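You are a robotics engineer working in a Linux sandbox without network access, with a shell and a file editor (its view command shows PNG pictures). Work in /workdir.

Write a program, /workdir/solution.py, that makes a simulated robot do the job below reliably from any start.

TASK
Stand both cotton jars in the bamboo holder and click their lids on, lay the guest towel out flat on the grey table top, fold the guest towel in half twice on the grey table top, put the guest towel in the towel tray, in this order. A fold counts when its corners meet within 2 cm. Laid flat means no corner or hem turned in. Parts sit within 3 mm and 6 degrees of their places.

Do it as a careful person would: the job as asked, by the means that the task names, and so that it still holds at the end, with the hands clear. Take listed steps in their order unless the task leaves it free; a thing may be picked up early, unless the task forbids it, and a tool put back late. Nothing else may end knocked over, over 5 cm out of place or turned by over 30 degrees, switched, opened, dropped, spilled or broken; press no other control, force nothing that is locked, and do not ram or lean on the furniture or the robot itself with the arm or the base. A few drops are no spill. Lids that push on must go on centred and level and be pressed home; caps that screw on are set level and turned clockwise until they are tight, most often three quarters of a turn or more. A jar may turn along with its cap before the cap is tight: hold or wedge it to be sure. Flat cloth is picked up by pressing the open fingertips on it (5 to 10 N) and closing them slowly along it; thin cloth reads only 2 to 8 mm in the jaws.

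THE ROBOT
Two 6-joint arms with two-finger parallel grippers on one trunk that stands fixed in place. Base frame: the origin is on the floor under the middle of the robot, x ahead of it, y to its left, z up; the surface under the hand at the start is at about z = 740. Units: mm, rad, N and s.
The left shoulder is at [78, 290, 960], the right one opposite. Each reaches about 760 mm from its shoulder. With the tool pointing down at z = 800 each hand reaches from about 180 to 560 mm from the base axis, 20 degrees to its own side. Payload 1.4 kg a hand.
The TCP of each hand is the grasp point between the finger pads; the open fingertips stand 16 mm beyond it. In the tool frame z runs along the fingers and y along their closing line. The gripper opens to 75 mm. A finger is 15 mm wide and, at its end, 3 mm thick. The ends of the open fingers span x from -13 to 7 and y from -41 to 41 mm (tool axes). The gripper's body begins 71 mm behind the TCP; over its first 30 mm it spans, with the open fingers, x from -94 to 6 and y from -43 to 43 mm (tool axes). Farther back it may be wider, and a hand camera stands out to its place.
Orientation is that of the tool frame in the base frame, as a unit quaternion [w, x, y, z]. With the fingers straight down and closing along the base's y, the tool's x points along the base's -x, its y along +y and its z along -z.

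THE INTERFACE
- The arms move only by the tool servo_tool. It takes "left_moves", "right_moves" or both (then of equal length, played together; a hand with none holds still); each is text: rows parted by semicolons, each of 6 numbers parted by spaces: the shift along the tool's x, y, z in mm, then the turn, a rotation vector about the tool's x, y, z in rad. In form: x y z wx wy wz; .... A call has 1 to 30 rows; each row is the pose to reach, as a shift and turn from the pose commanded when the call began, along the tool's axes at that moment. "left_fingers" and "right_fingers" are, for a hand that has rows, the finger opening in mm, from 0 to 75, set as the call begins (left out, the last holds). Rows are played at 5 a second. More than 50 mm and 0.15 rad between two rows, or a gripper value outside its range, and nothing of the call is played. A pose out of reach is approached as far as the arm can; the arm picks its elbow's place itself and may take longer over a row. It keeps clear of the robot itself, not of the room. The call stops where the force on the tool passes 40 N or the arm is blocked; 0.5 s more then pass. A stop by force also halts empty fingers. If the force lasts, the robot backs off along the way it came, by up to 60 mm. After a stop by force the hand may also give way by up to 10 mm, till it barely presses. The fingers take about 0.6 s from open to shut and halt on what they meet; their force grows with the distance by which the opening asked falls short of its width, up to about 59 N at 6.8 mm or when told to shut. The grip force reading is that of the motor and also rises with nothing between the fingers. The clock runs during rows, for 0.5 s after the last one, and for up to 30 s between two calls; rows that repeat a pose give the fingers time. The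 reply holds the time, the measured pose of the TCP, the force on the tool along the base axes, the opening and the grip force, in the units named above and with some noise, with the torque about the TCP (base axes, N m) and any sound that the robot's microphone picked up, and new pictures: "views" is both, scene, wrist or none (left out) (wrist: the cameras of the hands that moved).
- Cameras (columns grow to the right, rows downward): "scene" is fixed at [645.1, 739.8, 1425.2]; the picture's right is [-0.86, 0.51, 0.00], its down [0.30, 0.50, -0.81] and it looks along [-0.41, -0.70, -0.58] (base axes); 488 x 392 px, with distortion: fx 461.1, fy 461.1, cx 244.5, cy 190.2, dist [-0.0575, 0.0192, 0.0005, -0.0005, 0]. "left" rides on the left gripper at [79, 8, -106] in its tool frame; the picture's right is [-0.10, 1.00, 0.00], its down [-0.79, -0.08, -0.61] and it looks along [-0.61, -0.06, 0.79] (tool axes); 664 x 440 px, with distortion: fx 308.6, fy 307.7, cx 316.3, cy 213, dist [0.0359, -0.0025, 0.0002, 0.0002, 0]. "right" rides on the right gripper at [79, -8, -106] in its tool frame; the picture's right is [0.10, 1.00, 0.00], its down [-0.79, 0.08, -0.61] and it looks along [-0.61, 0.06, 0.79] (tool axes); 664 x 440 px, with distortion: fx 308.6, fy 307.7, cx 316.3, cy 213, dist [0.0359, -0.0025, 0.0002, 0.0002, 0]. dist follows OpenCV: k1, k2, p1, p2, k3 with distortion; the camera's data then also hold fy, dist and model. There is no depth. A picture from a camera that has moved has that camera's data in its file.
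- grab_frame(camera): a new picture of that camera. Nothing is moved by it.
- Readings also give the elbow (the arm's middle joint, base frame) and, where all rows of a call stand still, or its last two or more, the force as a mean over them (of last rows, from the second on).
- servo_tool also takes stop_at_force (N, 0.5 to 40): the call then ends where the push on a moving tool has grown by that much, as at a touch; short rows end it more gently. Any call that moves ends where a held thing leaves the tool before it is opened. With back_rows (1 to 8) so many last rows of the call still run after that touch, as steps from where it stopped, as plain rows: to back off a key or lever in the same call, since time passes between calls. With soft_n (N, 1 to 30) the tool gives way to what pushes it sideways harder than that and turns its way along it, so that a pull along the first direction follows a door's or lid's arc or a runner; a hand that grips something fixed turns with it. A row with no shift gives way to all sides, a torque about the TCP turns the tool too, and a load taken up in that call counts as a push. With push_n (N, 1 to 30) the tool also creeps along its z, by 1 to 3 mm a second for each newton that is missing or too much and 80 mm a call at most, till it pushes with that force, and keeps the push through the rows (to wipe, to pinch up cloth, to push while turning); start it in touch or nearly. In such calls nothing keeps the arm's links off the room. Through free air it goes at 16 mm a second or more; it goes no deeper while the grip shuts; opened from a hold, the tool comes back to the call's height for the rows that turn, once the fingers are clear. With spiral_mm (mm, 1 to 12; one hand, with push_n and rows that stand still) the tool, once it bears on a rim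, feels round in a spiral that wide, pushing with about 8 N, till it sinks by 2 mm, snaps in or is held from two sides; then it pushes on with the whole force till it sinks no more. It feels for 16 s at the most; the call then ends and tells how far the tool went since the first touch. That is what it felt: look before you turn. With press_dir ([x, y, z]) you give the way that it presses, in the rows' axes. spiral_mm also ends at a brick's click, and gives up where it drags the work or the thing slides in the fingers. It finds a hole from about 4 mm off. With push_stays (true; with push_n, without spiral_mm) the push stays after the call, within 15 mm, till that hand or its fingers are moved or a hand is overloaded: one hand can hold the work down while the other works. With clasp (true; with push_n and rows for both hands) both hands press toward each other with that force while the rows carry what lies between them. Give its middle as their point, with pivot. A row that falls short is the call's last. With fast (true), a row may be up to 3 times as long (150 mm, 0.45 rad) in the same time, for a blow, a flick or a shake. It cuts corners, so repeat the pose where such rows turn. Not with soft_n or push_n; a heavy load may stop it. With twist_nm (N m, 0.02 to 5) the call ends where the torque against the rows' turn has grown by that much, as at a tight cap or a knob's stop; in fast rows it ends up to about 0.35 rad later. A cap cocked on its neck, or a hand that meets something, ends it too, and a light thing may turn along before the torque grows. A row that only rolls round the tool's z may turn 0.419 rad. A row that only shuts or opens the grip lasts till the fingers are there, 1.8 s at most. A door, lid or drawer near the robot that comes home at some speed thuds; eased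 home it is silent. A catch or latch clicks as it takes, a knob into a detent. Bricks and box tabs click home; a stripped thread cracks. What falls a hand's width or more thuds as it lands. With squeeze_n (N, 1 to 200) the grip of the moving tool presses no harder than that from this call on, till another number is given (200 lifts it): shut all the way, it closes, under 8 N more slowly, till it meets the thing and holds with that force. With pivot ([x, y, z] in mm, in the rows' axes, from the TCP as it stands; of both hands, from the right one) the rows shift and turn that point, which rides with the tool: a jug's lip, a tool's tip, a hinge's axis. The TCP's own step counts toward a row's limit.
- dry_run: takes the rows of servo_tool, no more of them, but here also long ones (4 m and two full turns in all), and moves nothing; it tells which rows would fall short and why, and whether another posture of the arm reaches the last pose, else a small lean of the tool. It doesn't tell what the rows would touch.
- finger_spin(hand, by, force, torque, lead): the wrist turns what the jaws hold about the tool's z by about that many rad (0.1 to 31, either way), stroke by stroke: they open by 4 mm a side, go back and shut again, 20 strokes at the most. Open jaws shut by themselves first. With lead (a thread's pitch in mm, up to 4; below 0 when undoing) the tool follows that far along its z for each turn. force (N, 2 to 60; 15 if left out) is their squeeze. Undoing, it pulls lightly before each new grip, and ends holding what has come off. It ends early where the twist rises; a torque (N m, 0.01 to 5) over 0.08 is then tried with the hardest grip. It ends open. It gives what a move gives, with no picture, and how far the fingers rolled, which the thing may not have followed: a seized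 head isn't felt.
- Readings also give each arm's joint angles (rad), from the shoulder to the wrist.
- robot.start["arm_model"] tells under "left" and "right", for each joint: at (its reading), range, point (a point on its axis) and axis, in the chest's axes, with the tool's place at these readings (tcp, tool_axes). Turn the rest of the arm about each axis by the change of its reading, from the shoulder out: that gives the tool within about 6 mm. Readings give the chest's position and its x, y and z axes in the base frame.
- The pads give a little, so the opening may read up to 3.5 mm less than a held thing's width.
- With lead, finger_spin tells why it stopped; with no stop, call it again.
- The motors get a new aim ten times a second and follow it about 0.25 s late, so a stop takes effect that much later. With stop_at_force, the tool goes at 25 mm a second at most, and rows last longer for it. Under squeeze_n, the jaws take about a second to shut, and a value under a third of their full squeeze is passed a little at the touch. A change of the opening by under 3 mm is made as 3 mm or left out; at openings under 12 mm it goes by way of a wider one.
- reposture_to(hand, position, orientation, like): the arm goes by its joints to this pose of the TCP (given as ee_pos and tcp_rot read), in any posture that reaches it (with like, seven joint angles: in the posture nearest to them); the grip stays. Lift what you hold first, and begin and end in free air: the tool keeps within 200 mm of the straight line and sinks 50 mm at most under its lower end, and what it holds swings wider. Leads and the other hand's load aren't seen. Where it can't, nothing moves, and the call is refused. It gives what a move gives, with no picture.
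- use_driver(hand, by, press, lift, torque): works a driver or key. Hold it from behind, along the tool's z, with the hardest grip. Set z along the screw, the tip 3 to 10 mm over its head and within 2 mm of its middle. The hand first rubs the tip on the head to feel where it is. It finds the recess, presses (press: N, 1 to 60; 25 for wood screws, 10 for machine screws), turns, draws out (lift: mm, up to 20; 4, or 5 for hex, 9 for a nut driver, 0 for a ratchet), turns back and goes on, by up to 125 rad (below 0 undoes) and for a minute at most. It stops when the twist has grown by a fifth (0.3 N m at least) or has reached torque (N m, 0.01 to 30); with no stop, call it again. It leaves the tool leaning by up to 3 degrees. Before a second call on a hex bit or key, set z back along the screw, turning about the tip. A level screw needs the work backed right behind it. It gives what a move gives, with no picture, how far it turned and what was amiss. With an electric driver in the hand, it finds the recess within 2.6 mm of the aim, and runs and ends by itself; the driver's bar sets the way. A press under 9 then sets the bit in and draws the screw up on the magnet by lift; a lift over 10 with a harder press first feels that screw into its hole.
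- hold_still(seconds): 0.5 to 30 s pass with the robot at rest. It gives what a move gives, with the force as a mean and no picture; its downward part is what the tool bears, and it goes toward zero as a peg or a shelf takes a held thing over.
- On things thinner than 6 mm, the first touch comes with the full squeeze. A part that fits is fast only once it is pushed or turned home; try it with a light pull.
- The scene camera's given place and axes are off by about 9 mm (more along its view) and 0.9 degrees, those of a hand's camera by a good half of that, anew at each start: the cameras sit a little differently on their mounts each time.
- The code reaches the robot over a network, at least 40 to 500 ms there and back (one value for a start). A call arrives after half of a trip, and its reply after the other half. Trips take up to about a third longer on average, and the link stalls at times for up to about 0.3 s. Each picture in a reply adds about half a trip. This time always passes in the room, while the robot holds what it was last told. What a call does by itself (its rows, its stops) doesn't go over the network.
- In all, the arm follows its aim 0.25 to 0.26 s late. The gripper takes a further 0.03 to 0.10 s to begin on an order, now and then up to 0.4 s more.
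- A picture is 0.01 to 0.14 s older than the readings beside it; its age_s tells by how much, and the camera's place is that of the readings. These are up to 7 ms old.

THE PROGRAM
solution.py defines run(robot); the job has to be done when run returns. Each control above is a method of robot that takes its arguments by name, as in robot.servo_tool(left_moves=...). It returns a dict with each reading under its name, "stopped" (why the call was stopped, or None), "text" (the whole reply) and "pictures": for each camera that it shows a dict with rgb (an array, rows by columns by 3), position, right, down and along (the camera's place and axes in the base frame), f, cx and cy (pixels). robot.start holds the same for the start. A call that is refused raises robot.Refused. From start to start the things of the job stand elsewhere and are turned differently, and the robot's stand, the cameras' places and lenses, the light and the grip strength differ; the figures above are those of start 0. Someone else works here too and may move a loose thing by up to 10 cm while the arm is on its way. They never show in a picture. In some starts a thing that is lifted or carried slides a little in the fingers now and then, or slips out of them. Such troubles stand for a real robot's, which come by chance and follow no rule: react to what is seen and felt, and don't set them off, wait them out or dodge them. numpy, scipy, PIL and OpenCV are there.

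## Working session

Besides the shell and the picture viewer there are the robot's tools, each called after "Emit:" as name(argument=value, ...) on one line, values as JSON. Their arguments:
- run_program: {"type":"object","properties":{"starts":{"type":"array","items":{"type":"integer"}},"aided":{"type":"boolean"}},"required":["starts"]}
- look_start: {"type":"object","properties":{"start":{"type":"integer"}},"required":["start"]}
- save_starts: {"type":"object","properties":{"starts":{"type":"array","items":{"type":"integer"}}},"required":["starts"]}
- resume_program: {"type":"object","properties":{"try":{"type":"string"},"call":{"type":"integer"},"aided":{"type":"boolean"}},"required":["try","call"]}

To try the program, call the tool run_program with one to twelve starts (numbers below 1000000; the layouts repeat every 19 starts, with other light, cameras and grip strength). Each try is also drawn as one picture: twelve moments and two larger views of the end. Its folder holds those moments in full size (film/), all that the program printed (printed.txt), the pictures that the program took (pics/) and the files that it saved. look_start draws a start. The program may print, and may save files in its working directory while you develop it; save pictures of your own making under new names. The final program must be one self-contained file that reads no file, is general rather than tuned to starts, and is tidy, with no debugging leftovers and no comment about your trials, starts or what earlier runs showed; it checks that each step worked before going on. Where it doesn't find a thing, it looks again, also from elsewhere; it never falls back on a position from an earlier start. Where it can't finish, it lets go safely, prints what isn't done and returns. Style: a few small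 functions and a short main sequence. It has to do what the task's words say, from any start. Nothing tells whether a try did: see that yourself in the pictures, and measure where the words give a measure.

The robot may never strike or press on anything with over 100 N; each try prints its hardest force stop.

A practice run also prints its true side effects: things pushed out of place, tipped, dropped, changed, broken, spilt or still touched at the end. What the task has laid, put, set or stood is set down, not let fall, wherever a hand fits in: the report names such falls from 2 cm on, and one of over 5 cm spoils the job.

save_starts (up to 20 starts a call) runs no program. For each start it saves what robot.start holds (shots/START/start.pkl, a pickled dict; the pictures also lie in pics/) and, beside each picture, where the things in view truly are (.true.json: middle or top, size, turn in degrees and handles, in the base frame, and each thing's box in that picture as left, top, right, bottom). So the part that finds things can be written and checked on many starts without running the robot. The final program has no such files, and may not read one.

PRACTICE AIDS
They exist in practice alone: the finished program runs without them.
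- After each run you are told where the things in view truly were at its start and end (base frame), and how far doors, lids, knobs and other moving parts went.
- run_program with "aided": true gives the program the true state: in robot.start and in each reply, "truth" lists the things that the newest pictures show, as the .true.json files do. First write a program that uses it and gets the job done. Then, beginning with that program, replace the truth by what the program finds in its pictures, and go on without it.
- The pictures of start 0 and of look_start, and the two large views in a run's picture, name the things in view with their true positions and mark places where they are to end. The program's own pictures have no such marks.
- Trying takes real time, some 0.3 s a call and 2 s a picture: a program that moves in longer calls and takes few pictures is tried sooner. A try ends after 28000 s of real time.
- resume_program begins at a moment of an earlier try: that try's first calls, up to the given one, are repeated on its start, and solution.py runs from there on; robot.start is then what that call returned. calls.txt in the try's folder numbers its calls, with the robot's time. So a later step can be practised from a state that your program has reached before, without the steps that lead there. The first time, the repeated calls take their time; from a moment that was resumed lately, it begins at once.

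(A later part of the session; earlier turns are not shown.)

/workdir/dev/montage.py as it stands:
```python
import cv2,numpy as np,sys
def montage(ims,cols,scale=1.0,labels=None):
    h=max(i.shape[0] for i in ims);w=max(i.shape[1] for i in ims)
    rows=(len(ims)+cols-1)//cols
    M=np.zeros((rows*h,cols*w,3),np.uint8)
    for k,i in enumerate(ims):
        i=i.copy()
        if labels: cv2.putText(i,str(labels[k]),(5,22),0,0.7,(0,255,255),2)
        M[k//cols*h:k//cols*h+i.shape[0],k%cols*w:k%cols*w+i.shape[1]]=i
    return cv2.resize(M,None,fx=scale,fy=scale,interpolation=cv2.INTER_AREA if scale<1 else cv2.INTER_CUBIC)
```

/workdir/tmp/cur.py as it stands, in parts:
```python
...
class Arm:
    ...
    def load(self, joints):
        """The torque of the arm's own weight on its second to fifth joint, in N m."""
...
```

```bash
cd /workdir; cat src/p4_scene.py
```

```text
# ---------------------------------------------------------------- the things on the table

class Thing:
    """A thing of some kind; its pose has the origin in the middle of its foot. Its seat is its pocket's number."""

    def __init__(self, kind, pose):
        self.kind, self.pose, self.seat = kind, pose, None

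    @property
    def place(self):
        return self.pose[:3, 3]


Sighting = namedtuple("Sighting", "arm joints thing fit")
SIGHTING_NOISE = np.array([0.4, 0.4, 0.4, 0.0015, 0.0015, 0.0015])


def adjust(arms, sightings, rounds=8):
    """Fit the arms' errors and the things' places to all sightings; tell each sighting's misfit."""
    things = list(dict.fromkeys(s.thing for s in sightings))
    postures = {id(s.joints): (s.arm, s.joints, s.arm.load(s.joints)) for s in sightings}
    whiten = np.array([np.linalg.inv(np.linalg.cholesky(np.eye(6) + s.fit.gain * SIGHTING_NOISE**2 @ s.fit.gain.T))
                       for s in sightings])
    count = len(USUAL_ERRORS)
    scale = np.r_[ERROR_SPREAD, 100, 100, 1]
    columns = np.array([np.r_[count * arms.index(s.arm) + np.arange(count),
                              2 * count + 3 * things.index(s.thing) + np.arange(3)] for s in sightings])

    def slide(step):
        return nudge([step[0], step[1], 0, 0, 0, step[2]])

    def misfits(change):
        cameras = {key: inverse(arm.truly(joints, arm.errors + change[:count], load) @ arm.mount)
                   for key, (arm, joints, load) in postures.items()}
        moved = slide(change[count:])
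        twists = [twist_of(inverse(s.fit.seen) @ cameras[id(s.joints)] @ s.thing.pose @ moved) for s in sightings]
        raw = [s.fit.gain @ twist - s.fit.offset for s, twist in zip(sightings, twists)]
        return np.einsum("nij,nj->ni", whiten, raw)

    for _ in range(rounds):
        misfit = misfits(0 * scale)
        slopes = np.stack([(misfits(1e-4 * change) - misfit) / 1e-4 for change in np.diag(scale)], -1)
        weight = 1 / np.hypot(1, length(misfit) / max(4, 2 * np.median(length(misfit))))
        design = np.zeros((len(sightings), 6, 2 * count + 3 * len(things)))
        np.put_along_axis(design, columns[:, None].repeat(6, 1), slopes * weight[:, None, None], 2)
        design = design.reshape(-1, design.shape[2])
        drift = np.r_[np.ravel([(arm.errors - USUAL_ERRORS) / ERROR_SPREAD for arm in arms]), [0] * 3 * len(things)]
        step = -np.linalg.solve(design.T @ design + np.eye(len(drift)),
                                design.T @ (misfit * weight[:, None]).ravel() + drift)
        for arm, change in zip(arms, step[:2 * count].reshape(2, -1)):
            arm.errors = arm.errors + change * ERROR_SPREAD
        for thing, change in zip(things, step[2 * count:].reshape(-1, 3)):
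            thing.pose = thing.pose @ slide(change * scale[count:] * [1, 1, len(KINDS[thing.kind].size) - 1])
    return length(misfits(0 * scale))


def convincing(found, shown=0.6, matched=0.6):
    return found is not None and found.shown >= shown and found.matched >= matched


def first_sightings(views, kind):
    """Sightings of a thing that there is one of, each view on its own, before the arms are fitted."""
    finds = []
    for view in views:
        score, pose = spot([view], kind, view.arm.foot, 800)[0]
        found = fit(view, kind, pose, 10, ROUGHLY) if score > 0.45 else None
        if convincing(found):
            finds.append((view, pose, found))
    if not finds:
        return []
    middle = min((pose for _, pose, _ in finds), key=lambda p: sum(length(p - q)[:2].sum() for _, q, _ in finds))
    thing, sightings = Thing(kind, middle), []
    for view, pose, found in finds:
        if pose[:3, 0] @ middle[:3, 0] < 0:
            found = fit(view, kind, pose @ frame(rotation=about_z(np.pi)), 10, ROUGHLY)
        if found and length(pose[:2, 3] - middle[:2, 3]) < 130 and abs(pose[:3, 0] @ middle[:3, 0]) > 0.9:
            sightings.append(Sighting(view.arm, view.joints, thing, found))
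    return sightings


# Where the hands look from at first: degrees inward, distance, height, degrees of tilt and of spin.
SURVEY = [(-70, 200, 985, -5, 0), (-30, 190, 975, -10, 0), (-15, 330, 1120, 35, 100), (0, 190, 975, -10, 0),
          (10, 330, 990, 5, 0), (15, 300, 920, 10, 35), (25, 330, 1120, 35, -100), (38, 330, 1000, 5, 0),
          (48, 210, 975, -10, 0)]
NEEDED = {"table": 1, "holder": 1, "tray": 1, "lid": 2, "green jar": 1, "white jar": 1}


def hand_points(opening):
    """Points on the fingers, the gripper's body and the camera, in the tool's frame."""
    finger = np.vstack([FINGER, [[-20, 45, -12], [6, 62, -72], [-45, 55, -72]]]) - [0, (75 - opening) / 2, 0]
    finger = np.vstack([finger, (finger + np.roll(finger, 1, 0)) / 2])
    body = np.array(list(itertools.product((-94, -60, -27, 6), (-43, 0, 43), (-71, -105, -150))))
    camera = np.array(list(itertools.product((40, 65, 93), (-22, 22), (-96, -125))))
    return np.vstack([finger, finger * [1, -1, 1], body, camera])


class Scene:
    """What is known of the things on the table, and moves that keep clear of them."""

    def __init__(self, rig):
        self.rig, self.things, self.sightings, self.barred = rig, [], [], []

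    def all(self, *kinds):
        return [thing for thing in self.things if thing.kind in kinds]

    def one(self, kind):
        return self.all(kind)[0]

    def inside_table(self, places):
        return -outside("table", carry(inverse(self.one("table").pose), np.insert(places[..., :2], 2, 0, -1)))

    def stand_gap(self, points):
        """The least distance of some points from the robot's platform and from the feet of its arms."""
        gaps = [(abs(points - [50, 0, 828]) - [118, 437, 33]).max(1)]
        gaps += [np.maximum(length((points - arm.foot)[:, :2]) - 66, abs(points[:, 2] - 930) - 80) for arm in self.rig.arms]
        return np.min(gaps)

    def gap(self, points, ignore=()):
        """The least distance of some points from the things and from the robot's stand."""
        gaps = [self.stand_gap(points)]
        for thing in self.things:
            if thing.kind != "table" and thing not in ignore:
                local = carry(inverse(thing.pose), points)
                gaps.append(np.maximum(outside(thing.kind, local), local[:, 2] - KINDS[thing.kind].height).min())
        return min(gaps)

    def room(self, arm, pose, opening=None, ignore=()):
        """The least distance of a hand, and of what it holds, from anything.

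        The robot keeps its own distance from its stand, and goes by its readings for that.
        """
        points = hand_points(arm.opening if opening is None else opening)
        as_read = self.stand_gap(carry(arm.built(pose), points)) - 2
        if arm.held:
            points = np.vstack([points, carry(arm.held.pose, drum(JAR_RADIUS, (0, 20))[::4])])
        points = carry(pose, points)
        return min(as_read, self.gap(points, ignore), points[:, 2].min() - TABLE)

    def way(self, arm, goal, room=12):
        """The lowest way to a pose that has room, or else the one with most room: up, across and down."""
        start, best = arm.aim, (-np.inf, None)
        room = min(room, max(12, min(self.room(arm, start), self.room(arm, goal)) - 5))
        for level in np.arange(min(start[2, 3], goal[2, 3]), max(start[2, 3], goal[2, 3], 980) + 12, 12):
            across = [raised(start, level)] + arm.swing(raised(start, level), raised(goal, level))
            halves = [between(a, b, 0.5) for a, b in zip(across, across[1:])]
            least = min(min(self.room(arm, pose), 1000 * arm.slack(pose)) for pose in across[1:-1] + halves)
            if least >= room:
                return across + [goal]
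            best = max(best, (least, across), key=by_first)
        return best[1] + [goal]

    def go(self, goals, room=12, **options):
        return self.rig.move({arm: self.way(arm, goal, room) for arm, goal in goals.items()}, **options)

    def look(self, goals, room=40, **options):
        self.go(goals, room, rest=1, **options)
        return self.rig.views(*goals)

    def park(self, *arms):
        goals = {arm: arm.polar(-0.3, 240, 980) for arm in arms}
        goals = {arm: goal for arm, goal in goals.items() if length(arm.place - goal[:3, 3]) > 30}
        if goals:
            self.go(goals, room=40)

    def viewpoint(self, arm, place, distance, swerve=0.0):
        """The steepest pose from which a hand's camera sees a place well clear of the fingers."""
        ahead = arm.mount[:3, 3] + distance * np.array([-0.29, 0, 0.957])
        for tilt, closer in itertools.product(np.radians(np.arange(-15, 55, 5)), (1, 0.87)):
            rotation = aimed(arm.bearing(place) + swerve, tilt)
            pose = frame(place - rotation @ (ahead * [1, 1, closer]), rotation)
            if arm.slack(pose) > 0.06 and self.room(arm, pose, 75) > 25 and pose[2, 3] > TABLE + 125:
                return pose
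        return None

    def sight(self, views, reach):
        """Fit each thing in each view, from where it is thought to be."""
        sightings = []
        for view, thing in itertools.product(views, [thing for thing in self.all(*NEEDED) if thing.seat is None]):
            bare = view.without(self.all(*JARS)) if thing.kind == "holder" else view
            found = fit(bare, thing.kind, thing.pose, reach, ROUGHLY)
            if convincing(found, 0.45 if len(KINDS[thing.kind].size) == 1 else 0.05, 0.5):
                sightings.append(Sighting(view.arm, view.joints, thing, found))
        return sightings

    def discover(self, views, kind):
        """Add the things of a kind that are still missing and that the views bear out."""
        for score, pose in spot(views, kind, (350, 0), 720, count=5):
            thing = Thing(kind, pose)
            if len(self.all(kind)) == NEEDED[kind] or score < (0.2 if kind == "table" else 0.4):
                break
            if kind == "table" or (self.inside_table(thing.place) > 0 and self.gap(thing.place[None], self.all("towel")) > 10
                                   and any(convincing(fit(v, kind, pose, 6, ROUGHLY), 0.35) for v in views)):
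                self.things.append(thing)

    def missing(self):
        return [kind for kind, count in NEEDED.items() if len(self.all(kind)) < count]

    def learn(self, views, reach):
        """Look for what is missing, and fit arms and things to the views anew."""
        for kind in self.missing():
            self.discover(views, kind)
        self.sightings = self.sight(views, reach)
        adjust(self.rig.arms, self.sightings, 5)

    def least_seen(self, views):
        """The place on the table, within an arm's reach, of which the views show least."""
        grid = Grid((350, 0), 720, 20)
        seen = np.max([view.from_above(view.clear, grid, TABLE + 50)[1] for view in views], 0)
        near = np.min([length(grid.places - arm.foot[:2]) for arm in self.rig.arms], 0) < 700
        lack = cv2.blur(near * (self.inside_table(grid.places) > 20) * np.maximum(0, 0.6 - seen), (7, 7))
        return at_height(grid.places[np.unravel_index(lack.argmax(), lack.shape)], TABLE + 30)

    def survey(self):
        """Look round, find the things and fit the arms' errors to them, from coarse to fine."""
        arms, views = self.rig.arms, []
        for posts in zip(SURVEY[::-1], SURVEY):
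            views += self.look({arm: arm.polar(np.radians(p[0]), p[1], p[2], *np.radians(p[3:]))
                                for arm, p in zip(arms, posts)})
        self.calibrate(views)
        grid = Grid((350, 0), 500, 10)
        heap = cv2.blur(evidence(views, "teal", grid, TABLE + 15), (17, 17)) - length(grid.places) / 2000
        self.things.append(Thing("towel", frame(at_height(grid.places.reshape(-1, 2)[heap.argmax()], TABLE))))
        for _ in range(6):
            if not self.missing():
                return
            place = self.least_seen(views)
            arm = min(arms, key=lambda arm: arm.distance(place))
            pose = self.viewpoint(arm, place, 380)
            if pose is not None:
                self.park(self.rig.other(arm))
                views += self.look({arm: pose})
                self.learn(views, 5)
        if self.missing():
            raise Failed("found no " + " and no ".join(self.missing()))

    def calibrate(self, views):
        arms = self.rig.arms
        for arm in arms:
            pictures = [view.picture for view in views if view.arm is arm]
            arm.white = table_white(pictures)
            fit_mount(arm, pictures)
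        rough = first_sightings(views, "holder") + first_sightings(views, "tray")
        if rough:
            adjust(arms, rough)
        self.discover(views, "table")
        if not self.things:
            raise Failed("found no table")
        for reach in (35, 15):
            adjust(arms, rough + self.sight(views, reach), 5)
        for reach in (8, 4):
            self.learn(views, reach)

    def moved(self, thing, pose):
        """Note a thing's new pose, with what stands on it; the sightings made so far keep the old ones."""
        change = pose @ inverse(thing.pose)
        riders = [other for other in self.things if other.place[2] > thing.place[2] + 1
                  and outside(thing.kind, carry(inverse(thing.pose), other.place)) < 0]
        for one in [thing] + riders:
            before = copy.copy(one)
            self.sightings = [s._replace(thing=before) if s.thing is one else s for s in self.sightings]
            one.pose = change @ one.pose

    def measure(self, view, thing, shown=0.2):
        """A thing's pose as one view shows it, if it is about where it was."""
        bare = view.without(self.all(*JARS)) if thing.kind == "holder" else view
        found = fit(bare, thing.kind, thing.pose, 8)
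        if not convincing(found, shown, {"white jar": 0.38, "green jar": 0.45}.get(thing.kind, 0.6)):
            return None
        pose = view.camera @ found.seen
        yaw = heading(pose[:, 0]) * (len(KINDS[thing.kind].size) - 1)
        return frame(at_height(pose[:2, 3], thing.place[2]), about_z(yaw))

    def refind(self, view, thing, near=None):
        """Measure a thing anew, also if someone has moved it; tell how far off it was (None: not found)."""
        before = thing.place
        pose = self.measure(view, thing)
        if pose is None:
            others = [other.place for other in self.all(thing.kind) if other is not thing]
            for score, guess in spot([view], thing.kind, before if near is None else near, 150, before[2], count=2):
                if pose is None and score > 0.3 and all(length(guess[:2, 3] - p[:2]) > 25 for p in others):
                    if guess[:3, 0] @ thing.pose[:3, 0] < 0:
                        guess = guess @ frame(rotation=about_z(np.pi))
                    pose = self.measure(view, Thing(thing.kind, guess), 0.4)
        if pose is None:
            return None
        if length(twist_of(inverse(thing.pose) @ pose) * [1, 1, 1, 0, 0, 80 * (thing.kind == "holder")]) > 4:
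            self.moved(thing, pose)
        self.sightings += self.sight([view], 5)
        adjust(self.rig.arms, self.sightings, 2)
        pose = self.measure(view, thing)
        thing.pose = thing.pose if pose is None else pose
        return length(thing.place - before)

    def search(self, thing, also=()):
        """Look for a thing from above, where it was and at other places, from one side after the other."""
        for swerve, place in itertools.product((0, 0.7, -0.7), [thing.place, *also]):
            place = at_height(place, thing.place[2] + KINDS[thing.kind].height / 2)
            for arm in sorted(self.rig.arms, key=lambda arm: (arm.held is not None, arm.distance(place))):
                pose = self.viewpoint(arm, place, 360, swerve)
                if pose is not None:
                    self.park(self.rig.other(arm))
                    view = self.look({arm: pose})[0]
                    if self.refind(view, thing, place) is not None:
                        return view
                    break
        raise Failed("the %s is not to be found" % thing.kind)
```

```bash
cd /workdir; cat dev/logwrap.py dev/e5.py dev/e14.py dev/mock.py; cat dev/both.sh dev/three.sh dev/pair.sh dev/tops.py dev/snaps.py
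```

```text
# ---------------------------------------------------------------- DEV ONLY
import pickle, time, traceback, os, glob
np.set_printoptions(precision=1, suppress=True, linewidth=200)
def _load(folder):
    L = pickle.load(open(folder + '/log.pkl', 'rb'))
    return L
def _pics(folder, r):
    r = dict(r)
    if r.get('pictures'):
        r['pictures'] = {k: dict(v, rgb=cv2.imread('%s/pics/%s' % (folder, v['file']))[..., ::-1].copy()) for k, v in r['pictures'].items()}
    return r
class Logged:
    def __init__(s, robot, folder=None, upto=0):
        s.robot = robot; s.log = []; s.n = 0; s.folder = folder; s.old = _load(folder)[:upto + 1] if folder else []
        s.Refused = robot.Refused if robot else ValueError; s.t0 = time.time()
        s.start = _pics(folder, s.old[0][2]) if folder else robot.start
        s.keep('start', {}, s.start)
    def keep(s, name, k, r):
        r = dict(r); s.last = r
        if r.get('pictures'):
            if len(s.log) < len(s.old): r['pictures'] = s.old[len(s.log)][2]['pictures']
            else:
                r['pictures'] = {c: dict({a: b for a, b in p.items() if a != 'rgb'}, sum=int(p['rgb'][::7, ::7].sum())) for c, p in r['pictures'].items()}
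        s.log.append((name, k, r))
    def __getattr__(s, name):
        def call(**k):
            if len(s.log) < len(s.old): r = _pics(s.folder, s.old[len(s.log)][2])
            elif s.robot is None: raise KeyboardInterrupt
            else: r = getattr(s.robot, name)(**k)
            s.keep(name, k, r); return r
        return call
    def save(s): pickle.dump(s.log, open('log.pkl', 'wb'))
_run = run
def run(robot):
    global LOG
    LOG = Logged(robot, *RESUME)
    try: _run(LOG)
    except Exception as e: open('err.txt', 'w').write(traceback.format_exc()); print(repr(e)[:100], [f.name for f in traceback.extract_tb(e.__traceback__)][2:8])
    finally: LOG.save(); 'SCENE' in globals() and save_state(); print('calls', len(LOG.log), 'clock', LOG.last.get('clock'), 'real %.0f' % (time.time() - LOG.t0))
RESUME = ()
def DBG(*a):
    with open('dbg.txt', 'a') as f: print('[%d]' % (len(LOG.log) - 1), *['%.1f' % x if isinstance(x, float) else x for x in a], file=f)
def NEWS():
    r = LOG.last
    return {k: r[k] for k in r if k not in LOG.start and k not in ('truth',) and 'mean force' not in k and 'joints allow' not in k and 'so far' not in k} or ''
def true_towel():
    """the towel's own corners, in the program's frame"""
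    seen = dict(SEEN)
    for _, _, r in LOG.log:
        for t in r.get('truth') or []: seen[t['name']] = t
    if 'guest towel' not in seen or 'towel tray' not in seen or 'bamboo holder' not in seen: return None
    A = np.array([seen[n]['centre'][:2] for n in ('bamboo holder', 'towel tray')]); B = np.array([SCENE.one(k).place[:2] for k in ('holder', 'tray')])
    R = about_z(heading(B[1] - B[0]) - heading(A[1] - A[0]))
    return (np.array(seen['guest towel']['own_corners']) - np.r_[A.mean(0), 0]) @ R.T + np.r_[B.mean(0), 0], seen['guest towel']['lies_open']
def TRUE(*arms):
    t = true_towel()
    if t is None: return ''
    return ' '.join([str(t[0].round().astype(int).tolist()).replace(' ', ''), str(t[1])] + ['%s%s' % (a.name[0], str(fingertips(a.pose).round().astype(int).tolist()).replace(' ', '')) for a in arms])
def SHOW(views, cloth):
    g = cloth.grid; tot = 0; w = 1e-6
    for v in views:
        im = []
        for c in range(3):
            x, s = v.from_above(v.picture['rgb'][..., c] / v.arm.white[c], g, TABLE + 2); im.append(x)
        tot = tot + np.dstack(im) * s[..., None] ** 8; w = w + s[..., None] ** 8
    im = np.ascontiguousarray(np.clip(tot / w * 210, 0, 255).astype(np.uint8)[..., ::-1])
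    for p, h in zip(cloth.outline, cloth.hidden): im[tuple(g.index(p).round().astype(int).clip(0, len(im) - 1)[::-1])] = (255, 0, 255) if h else (0, 0, 0)
    im = np.ascontiguousarray(im.swapaxes(0, 1)[::-1, ::-1])
    px = lambda p: (len(im) - 1 - g.index(p)[::-1]).round().astype(int).tolist()
    for c in cloth.corners():
        cv2.line(im, px(c.place), px(c.place + 45 * c.inward), (0, 255, 255), 1); cv2.putText(im, '%.1f' % c.flaw, px(c.place - 25 * c.inward), 0, 0.4, (0, 0, 0))
    t = true_towel()
    if t:
        for k, p in enumerate(t[0]): cv2.circle(im, px(p), 2, (0, 0, 255), -1); cv2.putText(im, str(k), px(p + 6), 0, 0.4, (0, 0, 255))
    cv2.imwrite('top_%03d.png' % (len(LOG.log) - 1), im)
    DBG('seen', len(views), 'views', TRUE())
def variant(table):
    for k in range(1000):
        try: os.mkdir('/workdir/tmp/queue/%d' % k)
        except FileExistsError: continue
        print('variant', k, table[k % len(table)]); DBG('variant', table[k % len(table)]); return table[k % len(table)]
def restore(run):
    """scene as at the end of a logged run, from its saved state"""
    global SCENE
    st = pickle.load(open('/workdir/runs/%s/state.pkl' % run, 'rb'))
    rig = Rig(LOG); SCENE = Scene(rig)
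    for a, d in zip(rig.arms, st['arms']): a.errors, a.mount, a.white = d
    for k, p, s in st['things']: t = Thing(k, p); t.seat = s; SCENE.things.append(t)
    global SEEN; SEEN = st['truth']
    return rig, SCENE
SEEN = {}
def save_state(path='state.pkl'):
    seen = dict(SEEN)
    for _, _, r in LOG.log:
        for t in r.get('truth') or []: seen[t['name']] = t
    pickle.dump(dict(arms=[(a.errors, a.mount, a.white) for a in SCENE.rig.arms], things=[(t.kind, t.pose, t.seat) for t in SCENE.things], truth=seen), open(path, 'wb'))
def SNAP(tag, *arms):
    r = LOG.grab_frame(camera='scene')
    p = r['pictures']['scene']
    cv2.imwrite('snap_%03d_%s.png' % (len(LOG.log) - 1, tag), p['rgb'][..., ::-1])
    DBG(tag, TRUE(*arms))

def true_corner(cloth, k):
    p = true_towel()[0][k, :2]
    c = min(cloth.corners(), key=lambda c: length(c.place - p))
    if length(c.place - p) > 20:
        DBG("corner", k, "NOT DETECTED")
        near = cloth.outline[length(cloth.outline - p) < 90]
        c = Corner(9, p, unit((cloth.middle if len(near) == 0 else near.mean(0)) - p))
    else: DBG("corner", k, "flaw %.1f" % c.flaw, c.place - p, "rank", [x.flaw for x in cloth.corners()].index(c.flaw))
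    return c

def grab(scene, arm, corner):
    global PRESS
    for PRESS in (9, 14, 20):
        cost, pose = plan_pinch(scene, arm, spot_on(corner))
        if pose is None: raise Failed("no pinch pose")
        if pinch(scene, arm, pose): return
        release(scene, arm)
    raise Failed("no pinch")

def run(robot):
    global SCENE
    rig = Rig(robot)
    SCENE = scene = Scene(rig)
    scene.survey()
    fill_holder(scene, JARS)
    fill_holder(scene, ("lid",))
    DBG("TOWEL")
    heap = scene.one("towel"); scene.things.remove(heap)
    station = find_station(scene)
    cloth = see_towel(scene, heap.place[:2], rig.arms)
    A = true_corner(cloth, 2)
    one = min(rig.arms, key=lambda arm: plan_pinch(scene, arm, spot_on(A))[0] + arm.distance(A.place) / 1000)
    two = rig.other(one)
    scene.park(two)
    grab(scene, one, A)
    trail(scene, station, one, cloth.middle)
    cloth = see_towel(scene, station_points(station, two.side * 100, -40), [two])
    grab(scene, two, true_corner(cloth, 0))
    spread(scene, station)
    release(scene, two)
    cloth = see_towel(scene, station_points(station, two.side * 60, 0), [two])
    T = true_towel()[0]
    k = max((1, 3), key=lambda k: length(T[k] - T[2]))
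    grab(scene, two, true_corner(cloth, k))
    spread(scene, station)
    release(scene, one, two)
    cloth = see_towel(scene, station.middle, rig.arms)

def corners_true(cloth, station):
    """far left, far right, near left, near right"""
    T = true_towel()[0][:, :2]
    T = T[np.argsort(-(T - station.middle) @ station.away)]
    T = np.vstack([h[np.argsort(-h @ left_of(station.away))] for h in (T[:2], T[2:])])
    return np.array([min([c.place for c in cloth.corners() if length(c.place - p) < 15] + [p + 1e-3], key=lambda c: -length(c - p)) for p in T])

def edge_grips(a, b, V, sign=1):
    along = unit(b - a); normal = left_of(along) * sign
    return a + V['s'] * along - V['e'] * normal, b - V['s'] * along - V['e'] * normal, heading(left_of(along))

def stroke(scene, ways, force=4):
    rig = scene.rig
    poses = {arm: with_tips_at(scene, arm, at_height(a, TABLE + 3)) for arm, (a, b) in ways.items()}
    scene.go({arm: shifted(pose, 60 * UP) for arm, pose in poses.items()}, room=50, fingers=8)
    rig.move({arm: [shifted(pose, z * UP) for z in (12, 5, 0)] for arm, pose in poses.items()}, step=20)
    count = int(max(length(b - a) for a, b in ways.values()) / 6) + 1
    rows = {}
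    for arm, (a, b) in ways.items():
        path = [shifted(poses[arm], at_height(b - a, 0) * s) for s in np.r_[0, 0, np.linspace(0, 1, count), 1]]
        rows[arm] = [inverse(arm.order) @ arm.pressing(arm.built(p), force) for p in path]
    rig.send(rows)
    DBG('stroked', [a.force for a in ways], TRUE(*ways))
    rig.move({arm: [shifted(arm.pose, 15 * UP), shifted(arm.pose, 60 * UP)] for arm in ways}, step=15)
    DBG('stroked', TRUE())

def slide(scene, poses, ways, step=15, **k):
    """fingertips through places with fixed orientation"""
    return scene.rig.move({arm: [shifted(poses[arm], p - fingertips(poses[arm])) for p in way] for arm, way in ways.items()}, step, **k)

def edge_pose(scene, arm, inner, inward, opening, roll, layers):
    """inner finger's tip at a place; the outer one lower"""
    best = (np.inf, None)
    for sign in (1, -1):
        yaw = heading(left_of(inward) * sign)
        for tilt in CLOTH_TILTS[:12]:
            pose = frame(rotation=turn(at_height(left_of(inward), 0) * -roll) @ aimed(yaw, tilt))
            side = np.sign(pose[:2, 1] @ inward)
            pose = shifted(pose, at_height(inner, TABLE + 2.7 * layers - 1.5) - fingertips(pose) - pose[:3, 1] * side * (opening / 2 + 1.5))
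            pose = shifted(pose, UP * max(0, np.sin(roll) * (opening + 3) - 2.7 * layers))
            if arm.slack(pose) > 0.06 and scene.room(arm, raised(pose, pose[2, 3] + 14), opening) > 9:
                best = min(best, (abs(tilt) - 0.3 * min(arm.slack(pose), 0.5), pose), key=by_first); break
    return best[1]

def plough(scene, poses, inward, opening, force=9):
    rig = scene.rig
    scene.go({arm: shifted(pose, 70 * UP) for arm, pose in poses.items()}, room=60, fingers=opening)
    rig.move({arm: [shifted(pose, z * UP) for z in (12, 5, 0)] for arm, pose in poses.items()}, step=20)
    rest = {arm: arm.reading for arm in poses}
    rig.send({arm: [inverse(arm.order) @ arm.pressing(rest[arm], force * share) for share in (0.5, 1)] for arm in poses})
    DBG("pressed", *["%s fz %.1f" % (fingertips(a.pose) - fingertips(p), a.force[2]) for a, p in poses.items()], TRUE())
    step = at_height(inward, 0) * (opening - 8) / 2
    sink = {arm: UP * -abs(p[2, 1]) * (opening - 20) / 2 for arm, p in poses.items()}
    rig.send({arm: [inverse(arm.order) @ arm.pressing(shifted(rest[arm], (step + sink[arm]) * s), force) for s in (0.5, 0.75, 1, 1, 1, 1)] for arm in poses}, fingers=0, squeeze_n=SQUEEZE)
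    DBG("closed", *["tilt %.0f %s fz %.1f op %.1f" % (np.degrees(np.arccos(-p[2, 2])), fingertips(a.pose) - fingertips(p), a.force[2], a.opening) for a, p in poses.items()], TRUE())
    rig.move({arm: [shifted(pose, step + 25 * UP)] for arm, pose in poses.items()}, step=12)
    DBG("lifted", [a.opening for a in poses], TRUE(*poses))
    return all(arm.opening > 2 for arm in poses)

def rel():
    T = true_towel()[0]; o = T[np.argmin(T[:, 2])]
    return 'REL ' + str([[int(round(v)) for v in (p - [o[0], o[1], 740])] for p in T]).replace(' ', '')

def carry_over(scene, poses, G, H, profile, tilt, axis, snaps=True):
    arms = list(poses)
    for s, h in profile:
        tilted = {arm: frame(rotation=turn(axis * tilt * min(1, s / 0.75))) @ p for arm, p in poses.items()}
        slide(scene, tilted, {arm: [at_height(G[arm] + (H[arm] - G[arm]) * s, TABLE + h)] for arm in arms})
        if snaps and s in (0.5, 1): DBG(s, [a.opening for a in arms], TRUE(*arms))

def let_fall(scene, arms, opening=28):
    scene.rig.stay(arms, 3, fingers=opening); DBG('open', TRUE(*arms))
    scene.rig.move({arm: [shifted(arm.pose, 30 * UP), shifted(arm.pose, 70 * UP)] for arm in arms}, step=15)
    DBG('released', TRUE())

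def fold1(scene, C, V):
    left, right = arms = scene.rig.arms
    u = unit(C[3] - C[2]); n = left_of(u)
    G = {left: C[2] + V['e'] * u + V['d'] * n, right: C[3] - V['e'] * u + V['d'] * n}
    H = {left: C[0] + (V['e'] - V['lead']) * u - V['short'] * n, right: C[1] - (V['e'] + V['lead']) * u - V['short'] * n}
    poses = {arm: edge_pose(scene, arm, G[arm], n, V['op'], V['roll'], 1) for arm in arms}
    if not plough(scene, poses, n, V['op']):
        release(scene, *arms); raise Failed('no pinch')
    carry_over(scene, poses, G, H, ((0.25, 60), (0.5, 85), (0.75, 68), (0.93, V['h'] + 18), (1, V['h'])), 0.1, at_height(u, 0))
    let_fall(scene, arms)

def fold2(scene, cloth, V):
    global SQUEEZE
    left, right = scene.rig.arms; SQUEEZE = V.get('sq', 40)
    box = V['box'] if 'box' in V else cv2.boxPoints(cv2.minAreaRect(cloth.outline.astype(np.float32)))
    box = box[np.argsort(box[:, 1])]; box = np.vstack([h[np.argsort(-h[:, 0])] for h in (box[:2], box[2:])]); DBG(box.round().tolist())
    u = unit(box[2] - box[0]); n = -left_of(u)
    scene.park(left)
    g, h = box[0] - n * V['x'] + (V['d'] + 3) * u, box[2] - n * V['x'] - (V['short'] + 3) * u
    poses = {right: edge_pose(scene, right, g, u, V['op'], V['roll'], 2)}
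    if not plough(scene, poses, u, V['op'], V.get('f', 9)):
        release(scene, right); raise Failed('no pinch')
    cv2.imwrite('held.png', scene.rig.views(right)[0].picture['rgb'][..., ::-1])
    carry_over(scene, poses, {right: g}, {right: h}, ((0.25, 0.7 * V['top']), (0.5, V['top']), (0.75, 0.8 * V['top']), (0.93, V['h'] + 25), (1, V['h'])), 0.45, -at_height(u, 0))
    let_fall(scene, [right], 34)
    DBG(rel())

def run(robot):
    rig, scene = restore('028_start9')
    arms = rig.arms; left, right = arms
    V = variant([dict(x=45, d=60, op=75, roll=0.15, short=55, h=30, top=120, sq=12),
                 dict(x=20, d=42, op=58, roll=0.2, short=40, h=30, top=120, sq=12),
                 dict(x=45, d=28, op=44, roll=0.28, short=28, h=30, top=120, sq=12)])
    V['box'] = np.array([[578., -260], [430, -260], [578, 160], [430, 160]])
    fold2(scene, None, V)
    cv2.imwrite('end.png', scene.look({right: scene.viewpoint(right, np.array([520, 100, 750.]), 260)}, fingers=75)[0].picture['rgb'][..., ::-1])
"""python3 dev/mock.py RUN CALL_INDEX_IN_LOG [n]: run solution.py on an ideal robot that starts from a logged reply"""
import sys,os,pickle,copy,shutil,numpy as np
sys.path.insert(0,'/workdir');from scipy.spatial.transform import Rotation as Ro
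L=pickle.load(open('/workdir/runs/%s/log.pkl'%sys.argv[1],'rb'));r0=L[int(sys.argv[2])][2]
pic=next(p for _,_,r in L[::-1] for c,p in (r.get('pictures') or {}).items() if c!='scene')
class Mock:
    Refused=ValueError
    def __init__(s): s.start=dict(r0,pictures={});s.r=copy.deepcopy(s.start);s.r['stopped']=None
    def servo_tool(s,**k):
        r=copy.deepcopy(s.r);r['pictures']={}
        for h in('left','right'):
            if h+'_moves' in k:
                rows=np.array([[float(v) for v in x.split()] for x in k[h+'_moves'].split(';')]);assert len(rows)<=30
                d=np.diff(np.vstack([np.zeros(6),rows]),axis=0);assert np.linalg.norm(d[:,:3],axis=1).max()<=50*(3 if k.get('fast') else 1),d
                q=r[h+'_tcp_rot'];R=Ro.from_quat([*q[1:],q[0]])
                r[h+'_ee_pos']=(np.array(r[h+'_ee_pos'])+R.apply(rows[-1,:3])).tolist();q=(R*Ro.from_rotvec(rows[-1,3:])).as_quat();r[h+'_tcp_rot']=[q[3],*q[:3]]
                if h+'_fingers' in k:r[h+'_opening']=max(4.5,k[h+'_fingers'])
                if k.get('views'):r['pictures'][h]=dict(pic,rgb=np.full((440,664,3),150,np.uint8))
        s.r=dict(r,pictures={});return r
    def grab_frame(s,camera):return dict(s.r,pictures={camera:dict(pic,rgb=np.zeros((392,488,3),np.uint8))})
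import solution
for i in range(int(sys.argv[3]) if len(sys.argv)>3 else 1):
    shutil.rmtree('/workdir/tmp/mock',ignore_errors=True);os.mkdir('/workdir/tmp/mock');os.chdir('/workdir/tmp/mock');solution.run(Mock())
shutil.rmtree('/workdir/tmp/queue');os.mkdir('/workdir/tmp/queue')
#!/bin/bash
cd /workdir; date; for r in $1; do cat runs/$r/dbg.txt runs/$r/err.txt 2>/dev/null; done; python3 dev/snaps.py ${2:-7} 0.9 ${3:-130,80,360,300} $1; cp tmp/v.png tmp/v1.png; python3 dev/tops.py 4 1.1 $1; python3 dev/stack.py
#!/bin/bash
cd /workdir; dev/both.sh $1 7 90,80,320,300; python3 - <<PY
import cv2,numpy as np,glob
v=cv2.imread('/workdir/tmp/v.png');F=glob.glob('/workdir/runs/$1/held.png')+sorted(glob.glob('/workdir/runs/$1/pics/*[lt].png'))[-1:]
h=np.hstack([cv2.imread(f)[:330] for f in F]);w=max(v.shape[1],h.shape[1])
cv2.imwrite('/workdir/tmp/v.png',np.vstack([np.pad(i,((0,0),(0,w-i.shape[1]),(0,0))) for i in (v,h)]))
PY
#!/bin/bash
cd /workdir; date; for r in "$@"; do cat runs/$r/dbg.txt runs/$r/err.txt 2>/dev/null; done; python3 - "$@" <<'PY'
import cv2,numpy as np,glob,sys
rd=lambda f:cv2.imread(f) if glob.glob(f) else np.zeros((440,664,3),np.uint8)
cv2.imwrite('/workdir/tmp/v.png',np.hstack([np.vstack([rd('/workdir/runs/%s/held.png'%r)[40:320,120:520],rd('/workdir/runs/%s/end.png'%r)[0:300,120:520]]) for r in sys.argv[1:]]))
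PY
import sys,glob,cv2;sys.path.insert(0,'/workdir/dev')
from montage import montage
cols,sc=int(sys.argv[1]),float(sys.argv[2]);ims=[];lab=[]
for a in sys.argv[3:]:
    run,_,sel=a.partition('=')
    for d in sorted(glob.glob('/workdir/runs/'+run)):
        F=sorted(glob.glob(d+'/top_*.png'))
        for f in (eval('F[%s]'%sel) if sel else F):
            im=cv2.imread(f);ims.append(im[70:-70,70:-70]);lab.append(d.split('start')[-1]+':'+f[-7:-4])
cv2.imwrite('/workdir/tmp/v.png',montage(ims,cols,sc,lab))
import sys,glob,cv2;sys.path.insert(0,'/workdir/dev')
from montage import montage
cols,sc=int(sys.argv[1]),float(sys.argv[2]);ims=[];lab=[]
x0,y0,x1,y1=map(int,sys.argv[3].split(','))
for a in sys.argv[4:]:
    run,_,sel=a.partition('=')
    for d in sorted(glob.glob('/workdir/runs/'+run)):
        F=sorted(glob.glob(d+'/snap_*.png'))
        for f in (eval('F[%s]'%sel) if sel else F):
            ims.append(cv2.imread(f)[y0:y1,x0:x1]);lab.append(f.split('snap_')[-1][:-4])
cv2.imwrite('/workdir/tmp/v.png',montage(ims,cols,sc,lab))
```

```bash
cd /workdir; for r in 032_start9 033_start9 034_start9; do cat runs/$r/dbg.txt; done; ls runs | tail -30; cat shots/9/*.true.json 2>/dev/null | head -0; ls shots/9 shots/9/pics; python3 - <<'E'
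import json,glob
for f in glob.glob('/workdir/shots/9/pics/*scene*.true.json'):
    for t in json.load(open(f)) if isinstance(json.load(open(f)),list) else json.load(open(f)).get('things',[]):
        if 'towel' in t['name']: print(t)
E
```

```text
[0] variant {'x': 45, 'd': 60, 'op': 75, 'roll': 0.15, 'short': 55, 'h': 30, 'top': 120, 'sq': 12}
[0] [[578.0, -260.0], [430.0, -260.0], [578.0, 160.0], [430.0, 160.0]]
[3] pressed [ 3.1 -1.9  0.9] fz 11.7 [[578,-256,747],[564,-256,761],[583,148,753],[572,160,745]] 0.51
[4] closed tilt 10 [ 1.6 21.2 -2.9] fz 14.1 op 43.5 [[575,-246,749],[561,-239,764],[582,147,753],[572,159,745]] 0.5
[5] lifted [11.3] [[571,-217,766],[559,-208,784],[582,147,753],[572,159,745]] 0.47 r[533,-200,765]
[8] 0.5 [8.4] [[570,-60,869],[555,-52,883],[582,147,753],[572,159,745]] 0.31 r[533,-46,856]
[11] 1 [8.4] [[573,89,789],[556,96,801],[578,158,753],[567,169,745]] 0.28 r[535,104,770]
[12] open [[582,93,784],[571,94,789],[578,157,753],[567,169,745]] 0.29 r[534,103,765]
[13] released [[584,138,768],[554,165,761],[579,157,750],[567,169,745]] 0.29
[13] REL [[17,-31,28],[-13,-4,21],[12,-12,10],[0,0,5]]
[0] variant {'x': 20, 'd': 42, 'op': 58, 'roll': 0.2, 'short': 40, 'h': 30, 'top': 120, 'sq': 12}
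[0] [[578.0, -260.0], [430.0, -260.0], [578.0, 160.0], [430.0, 160.0]]
[3] pressed [0.4 0.  0.9] fz 11.7 [[578,-256,747],[564,-256,760],[583,148,753],[572,160,745]] 0.51
[4] closed tilt 17 [ 0.5 16.3 -3.4] fz 14.2 op 25.2 [[577,-243,749],[556,-239,767],[583,145,753],[573,157,745]] 0.5
[5] lifted [4.6] [[565,-223,772],[545,-226,785],[583,145,753],[573,157,745]] 0.49 r[555,-219,763]
[8] 0.5 [5.2] [[566,-52,871],[543,-55,877],[583,145,753],[573,157,745]] 0.33 r[557,-48,858]
[11] 1 [5.2] [[569,114,787],[544,111,789],[578,160,754],[566,171,745]] 0.28 r[560,119,772]
[12] open [[571,102,787],[562,105,792],[578,160,753],[566,171,745]] 0.28 r[560,119,770]
[13] released [[592,134,766],[558,143,783],[578,160,751],[566,171,745]] 0.28
[13] REL [[26,-37,26],[-8,-28,43],[12,-11,11],[0,0,5]]
[0] variant {'x': 45, 'd': 28, 'op': 44, 'roll': 0.28, 'short': 28, 'h': 30, 'top': 120, 'sq': 12}
[0] [[578.0, -260.0], [430.0, -260.0], [578.0, 160.0], [430.0, 160.0]]
[3] pressed [ 3.6 -0.7  1.2] fz 10.1 [[578,-256,747],[564,-256,761],[583,148,753],[572,160,745]] 0.51
[4] closed tilt 16 [ 2.6 11.5 -2.7] fz 10.4 op 16.5 [[575,-260,746],[561,-249,764],[583,143,753],[572,155,745]] 0.51
[5] lifted [4.1] [[574,-242,764],[564,-239,785],[583,143,753],[572,155,745]] 0.5 r[534,-232,766]
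[8] 0.5 [4.9] [[576,-55,863],[560,-57,883],[583,143,753],[572,155,745]] 0.34 r[532,-51,855]
[11] 1 [4.9] [[564,117,784],[546,111,798],[579,147,754],[568,159,745]] 0.27 r[521,118,766]
[12] open [[547,103,800],[551,131,792],[580,141,753],[569,153,745]] 0.27 r[521,119,766]
[13] released [[582,125,755],[558,156,750],[581,142,749],[570,154,745]] 0.29
[13] REL [[12,-29,15],[-12,2,10],[11,-12,9],[0,0,5]]
018_start14
018_start17
018_start18
018_start2
018_start37
018_start4
018_start6
018_start7
018_start8
019_start14
019_start17
019_start18
019_start4
019_start6
019_start9
020_start9
021_start9
022_start9
023_start9
024_start9
025_start9
026_start9
027_start9
028_start9
029_start9
030_start9
031_start9
032_start9
033_start9
034_start9
shots/9:
pics
start.pkl

shots/9/pics:
000_left.json
000_left.png
000_left.true.json
000_right.json
000_right.png
000_right.true.json
000_scene.json
000_scene.png
000_scene.true.json
{'name': 'guest towel', 'centre': [453.0, -78.0, 759.0], 'corners': [[544.0, -143.0, 746.0], [523.0, 89.0, 743.0], [365.0, -2.0, 743.0], [409.0, -166.0, 759.0]], 'top_z': 816.0, 'own_corners': [[406.0, -113.0, 743.0], [519.0, -169.0, 743.0], [523.0, 89.0, 743.0], [333.0, -101.0, 762.0]], 'lies_open': 0.35, 'box': [163, 158, 240, 238]}
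```

View /workdir/start0/pics/000_scene.png

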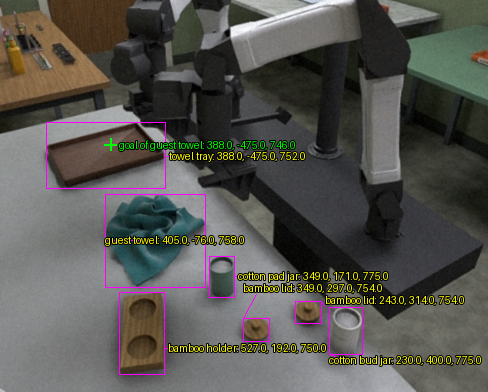

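```bash
cd /workdir; python3 dev/tops.py 8 0.7 019_start4 019_start6 019_start9 019_start14 019_start17 019_start18; for s in 4 17; do sed -n '/TOWEL/,$p' runs/019_start$s/dbg.txt | cut -c1-170; done
```

```text
[73] TOWEL
[73] station 45.8 [ 420. -160.] 0.0
[78] seen 2 views [[399,-192,743],[468,-295,743],[585,-61,743],[341,-178,771]] 0.32
[78] corner 2 flaw 2.9 [ 4.3 -2.2] rank 1
[80] touch [0.6 0.2 2.4] [-3.2 -1.   2.6] tilt 18
[81] pressed [-0.3 -0.1  0.7] [-7.3 -4.2  6.5]
[82] closed [ 1.  -1.   0.8] [-4.8 -1.7  7.5] 5.1
[83] lifted 5.1 [[399,-192,743],[468,-295,743],[587,-75,776],[340,-170,773]] 0.3 r[553,-94,772]
[83] trail [ 380.  120. 1230.] [ 380. -390.] 40
[85] hanging 5.0 [[374,72,758],[317,231,888],[390,141,1256],[329,141,974]] 0.1 r[380,120,1226]
[86] trailed 5.0 [[363,-11,743],[449,-63,743],[407,-387,781],[232,-197,743]] 0.43 r[383,-391,781]
[94] seen 4 views [[363,-11,750],[449,-63,743],[407,-387,780],[232,-197,743]] 0.43
[94] corner 0 flaw 1.8 [ 0.  -3.1] rank 0
[96] touch [-1.4 -0.2  3.9] [ 1.2 -0.7  3.2] tilt 0
[97] pressed [-1.8 -1.   2.8] [-3.6  5.6  4.3]
[98] closed [-3.3 -0.3  2.8] [ 4.2 -5.   5.8] 4.2
[99] lifted 4.2 [[350,-28,754],[447,-60,743],[407,-387,780],[234,-196,743]] 0.41 l[350,-58,772]
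[101] stretch 349.1 344.4 [4.1, 5.0] [array([ 8.1, -4.3,  1.7]), array([-4.1,  0.2, -2.1])]
[102] stretch 384.1 378.3 [4.1, 5.0] [array([ 8.3, -4.7,  2.7]), array([3.7, 1.3, 3. ])]
[103] stretch 419.1 412.7 [4.1, 5.0] [array([ 8.3, -4.2,  2.4]), array([-10. ,   2.3,  -5.2])]
[104] stretch 454.1 439.9 [4.1, 5.2] [array([10.1, -6.9,  3.9]), array([1.5, 2.3, 0.9])]
[105] stretch 489.1 462.9 [4.1, 5.5] [array([-3.5, -3.8, -2.8]), array([2.9, 3.9, 2. ])]
[105] taut 462.9 [[620,84,1015],[631,-74,883],[643,-383,1065],[537,-237,892]] 0.23 l[613,72,1042] r[618,-391,1042]
[106] laid [4.1, 5.2] [[307,93,744],[500,-115,743],[335,-387,753],[309,-221,743]] 0.48 l[309,61,747] r[308,-390,751]
[118] seen 5 views [[270,62,748],[497,-126,743],[330,-389,753],[308,-241,743]] 0.51
[118] corner 1 flaw 1.7 [ 2.3 -1.7] rank 0
[120] touch [ 2.7 -2.2  3.3] [-2.9  1.4  5.5] tilt 30
[121] pressed [ 2.8 -2.5  1.7] [-1.1  1.1  8.7]
[122] closed [ 3.7 -5.   2.2] [-4.2  5.   7.8] 4.5
[123] lifted 4.5 [[283,62,748],[474,-139,754],[330,-389,753],[308,-240,743]] 0.52 l[453,-130,769]
[125] stretch 314.8 310.5 [4.4, 5.0] [array([10.4, -6.7,  3.2]), array([10.1,  1.8,  4.2])]
[126] stretch 349.8 326.7 [4.4, 5.2] [array([ 8.8, -8.4,  2.5]), array([-10.1,   4.3,  -5.7])]
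[126] taut 326.7 [[573,45,794],[638,-5,1038],[637,-314,1064],[574,-225,820]] 0.22 l[612,2,1040] r[616,-325,1040]
[127] laid [4.3, 5.1] [[489,27,743],[338,-8,747],[339,-313,753],[448,-268,743]] 0.6 l[311,-7,750] r[313,-322,750]
[138] seen 4 views [[468,32,743],[319,33,749],[320,-336,766],[445,-267,743]] 0.63
[73] TOWEL
[73] station 57.0 [440.  40.] 0.0
[77] seen 2 views [[339,11,743],[428,-78,743],[512,171,743],[287,40,780]] 0.35
[77] corner 2 flaw 6.7 [9.8 0.3] rank 3
[79] touch [ 0.2 -0.7  2.5] [-1.8 -0.3  5.2] tilt 0
[80] pressed [ 0.3 -1.4  1.6] [ 2.3 -1.   8. ]
[81] closed [-0.6 -1.3  1.6] [ 7.1 -2.2  9. ] 4.3
[82] lifted 4.1 [[339,11,743],[428,-78,743],[508,148,756],[265,90,744]] 0.39 l[484,149,773]
[82] trail [ 400. -180. 1230.] [400. 270.] 40
[83] hanging 4.1 [[412,-151,778],[337,-143,885],[421,-187,1244],[457,-153,977]] 0.11 l[400,-177,1220]
[84] trailed 3.8 [[380,-139,743],[271,-61,745],[431,277,764],[442,145,746]] 0.44 l[401,268,777]
[92] seen 4 views [[380,-139,743],[271,-61,744],[429,277,763],[442,146,746]] 0.44
[92] corner 0 flaw 1.4 [ 1.9 -1.5] rank 0
[94] touch [0.4 2.2 3.8] [2.3 0.2 7.1] tilt 0
[95] pressed [-0.2  3.1  3.2] [-1.1 -4.4 10.5]
[96] closed [-4.   8.1  2.7] [ 2.7  1.  11.5] 5.5
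[97] lifted 5.3 [[368,-112,784],[286,-67,743],[430,276,763],[442,144,748]] 0.4 r[400,-96,771]
[99] stretch 378.4 372.4 [4.1, 5.0] [array([ 8.8, -2.1,  2.8]), array([11.1,  4. ,  4.3])]
[100] stretch 413.4 394.7 [4.1, 5.0] [array([-5.5, -2.2, -3.2]), array([7.3, 5.4, 3.1])]
[101] stretch 448.4 412.0 [4.3, 4.8] [array([-5.7, -4.9, -2.8]), array([-8.5,  3.9, -4.4])]
[101] taut 412.0 [[602,-171,1028],[609,-97,945],[670,248,1054],[634,150,818]] 0.21 l[637,246,1042] r[634,-166,1040]
[102] laid [3.8, 4.8] [[301,-172,758],[269,-78,744],[368,248,743],[487,131,744]] 0.39 l[330,240,748] r[329,-154,746]
[118] seen 7 views [[287,-173,743],[257,-56,745],[364,255,743],[482,137,744]] 0.4
[118] corner 1 flaw 7.5 [4.7 5.2] rank 3
[120] touch [-0.6 -1.   7.5] [-2.2 -0.1 16.7] tilt 0
[121] pressed [-0.8 -0.9  7.9] [-1.6 -0.6 14.2]
[122] closed [ 1.5 -4.8  8.1] [-1.4 -1.2 14.2] 7.4
[123] lifted 5.8 [[264,-155,744],[267,-57,767],[364,255,743],[482,138,744]] 0.38 r[308,-46,771]
[125] stretch 310.0 308.9 [3.8, 4.8] [array([ 9.2, -3.2,  4. ]), array([-5.6, -1. , -3.6])]
[126] stretch 345.0 330.8 [3.8, 4.8] [array([10. , -3.6,  2.9]), array([8.9, 6.1, 2.5])]
[127] stretch 380.0 340.9 [3.8, 4.8] [array([11.2, -7.7,  5.1]), array([6.5, 9.5, 1.5])]
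[127] taut 340.9 [[550,-142,948],[608,-101,1021],[670,213,1057],[638,90,824]] 0.21 l[636,211,1041] r[631,-130,1038]
[128] laid [3.8, 4.8] [[278,-171,743],[313,-107,762],[373,212,749],[513,96,745]] 0.4 l[334,208,748] r[342,-120,753]
[139] seen 4 views [[253,-164,743],[280,-108,772],[360,223,747],[504,90,745]] 0.4
```

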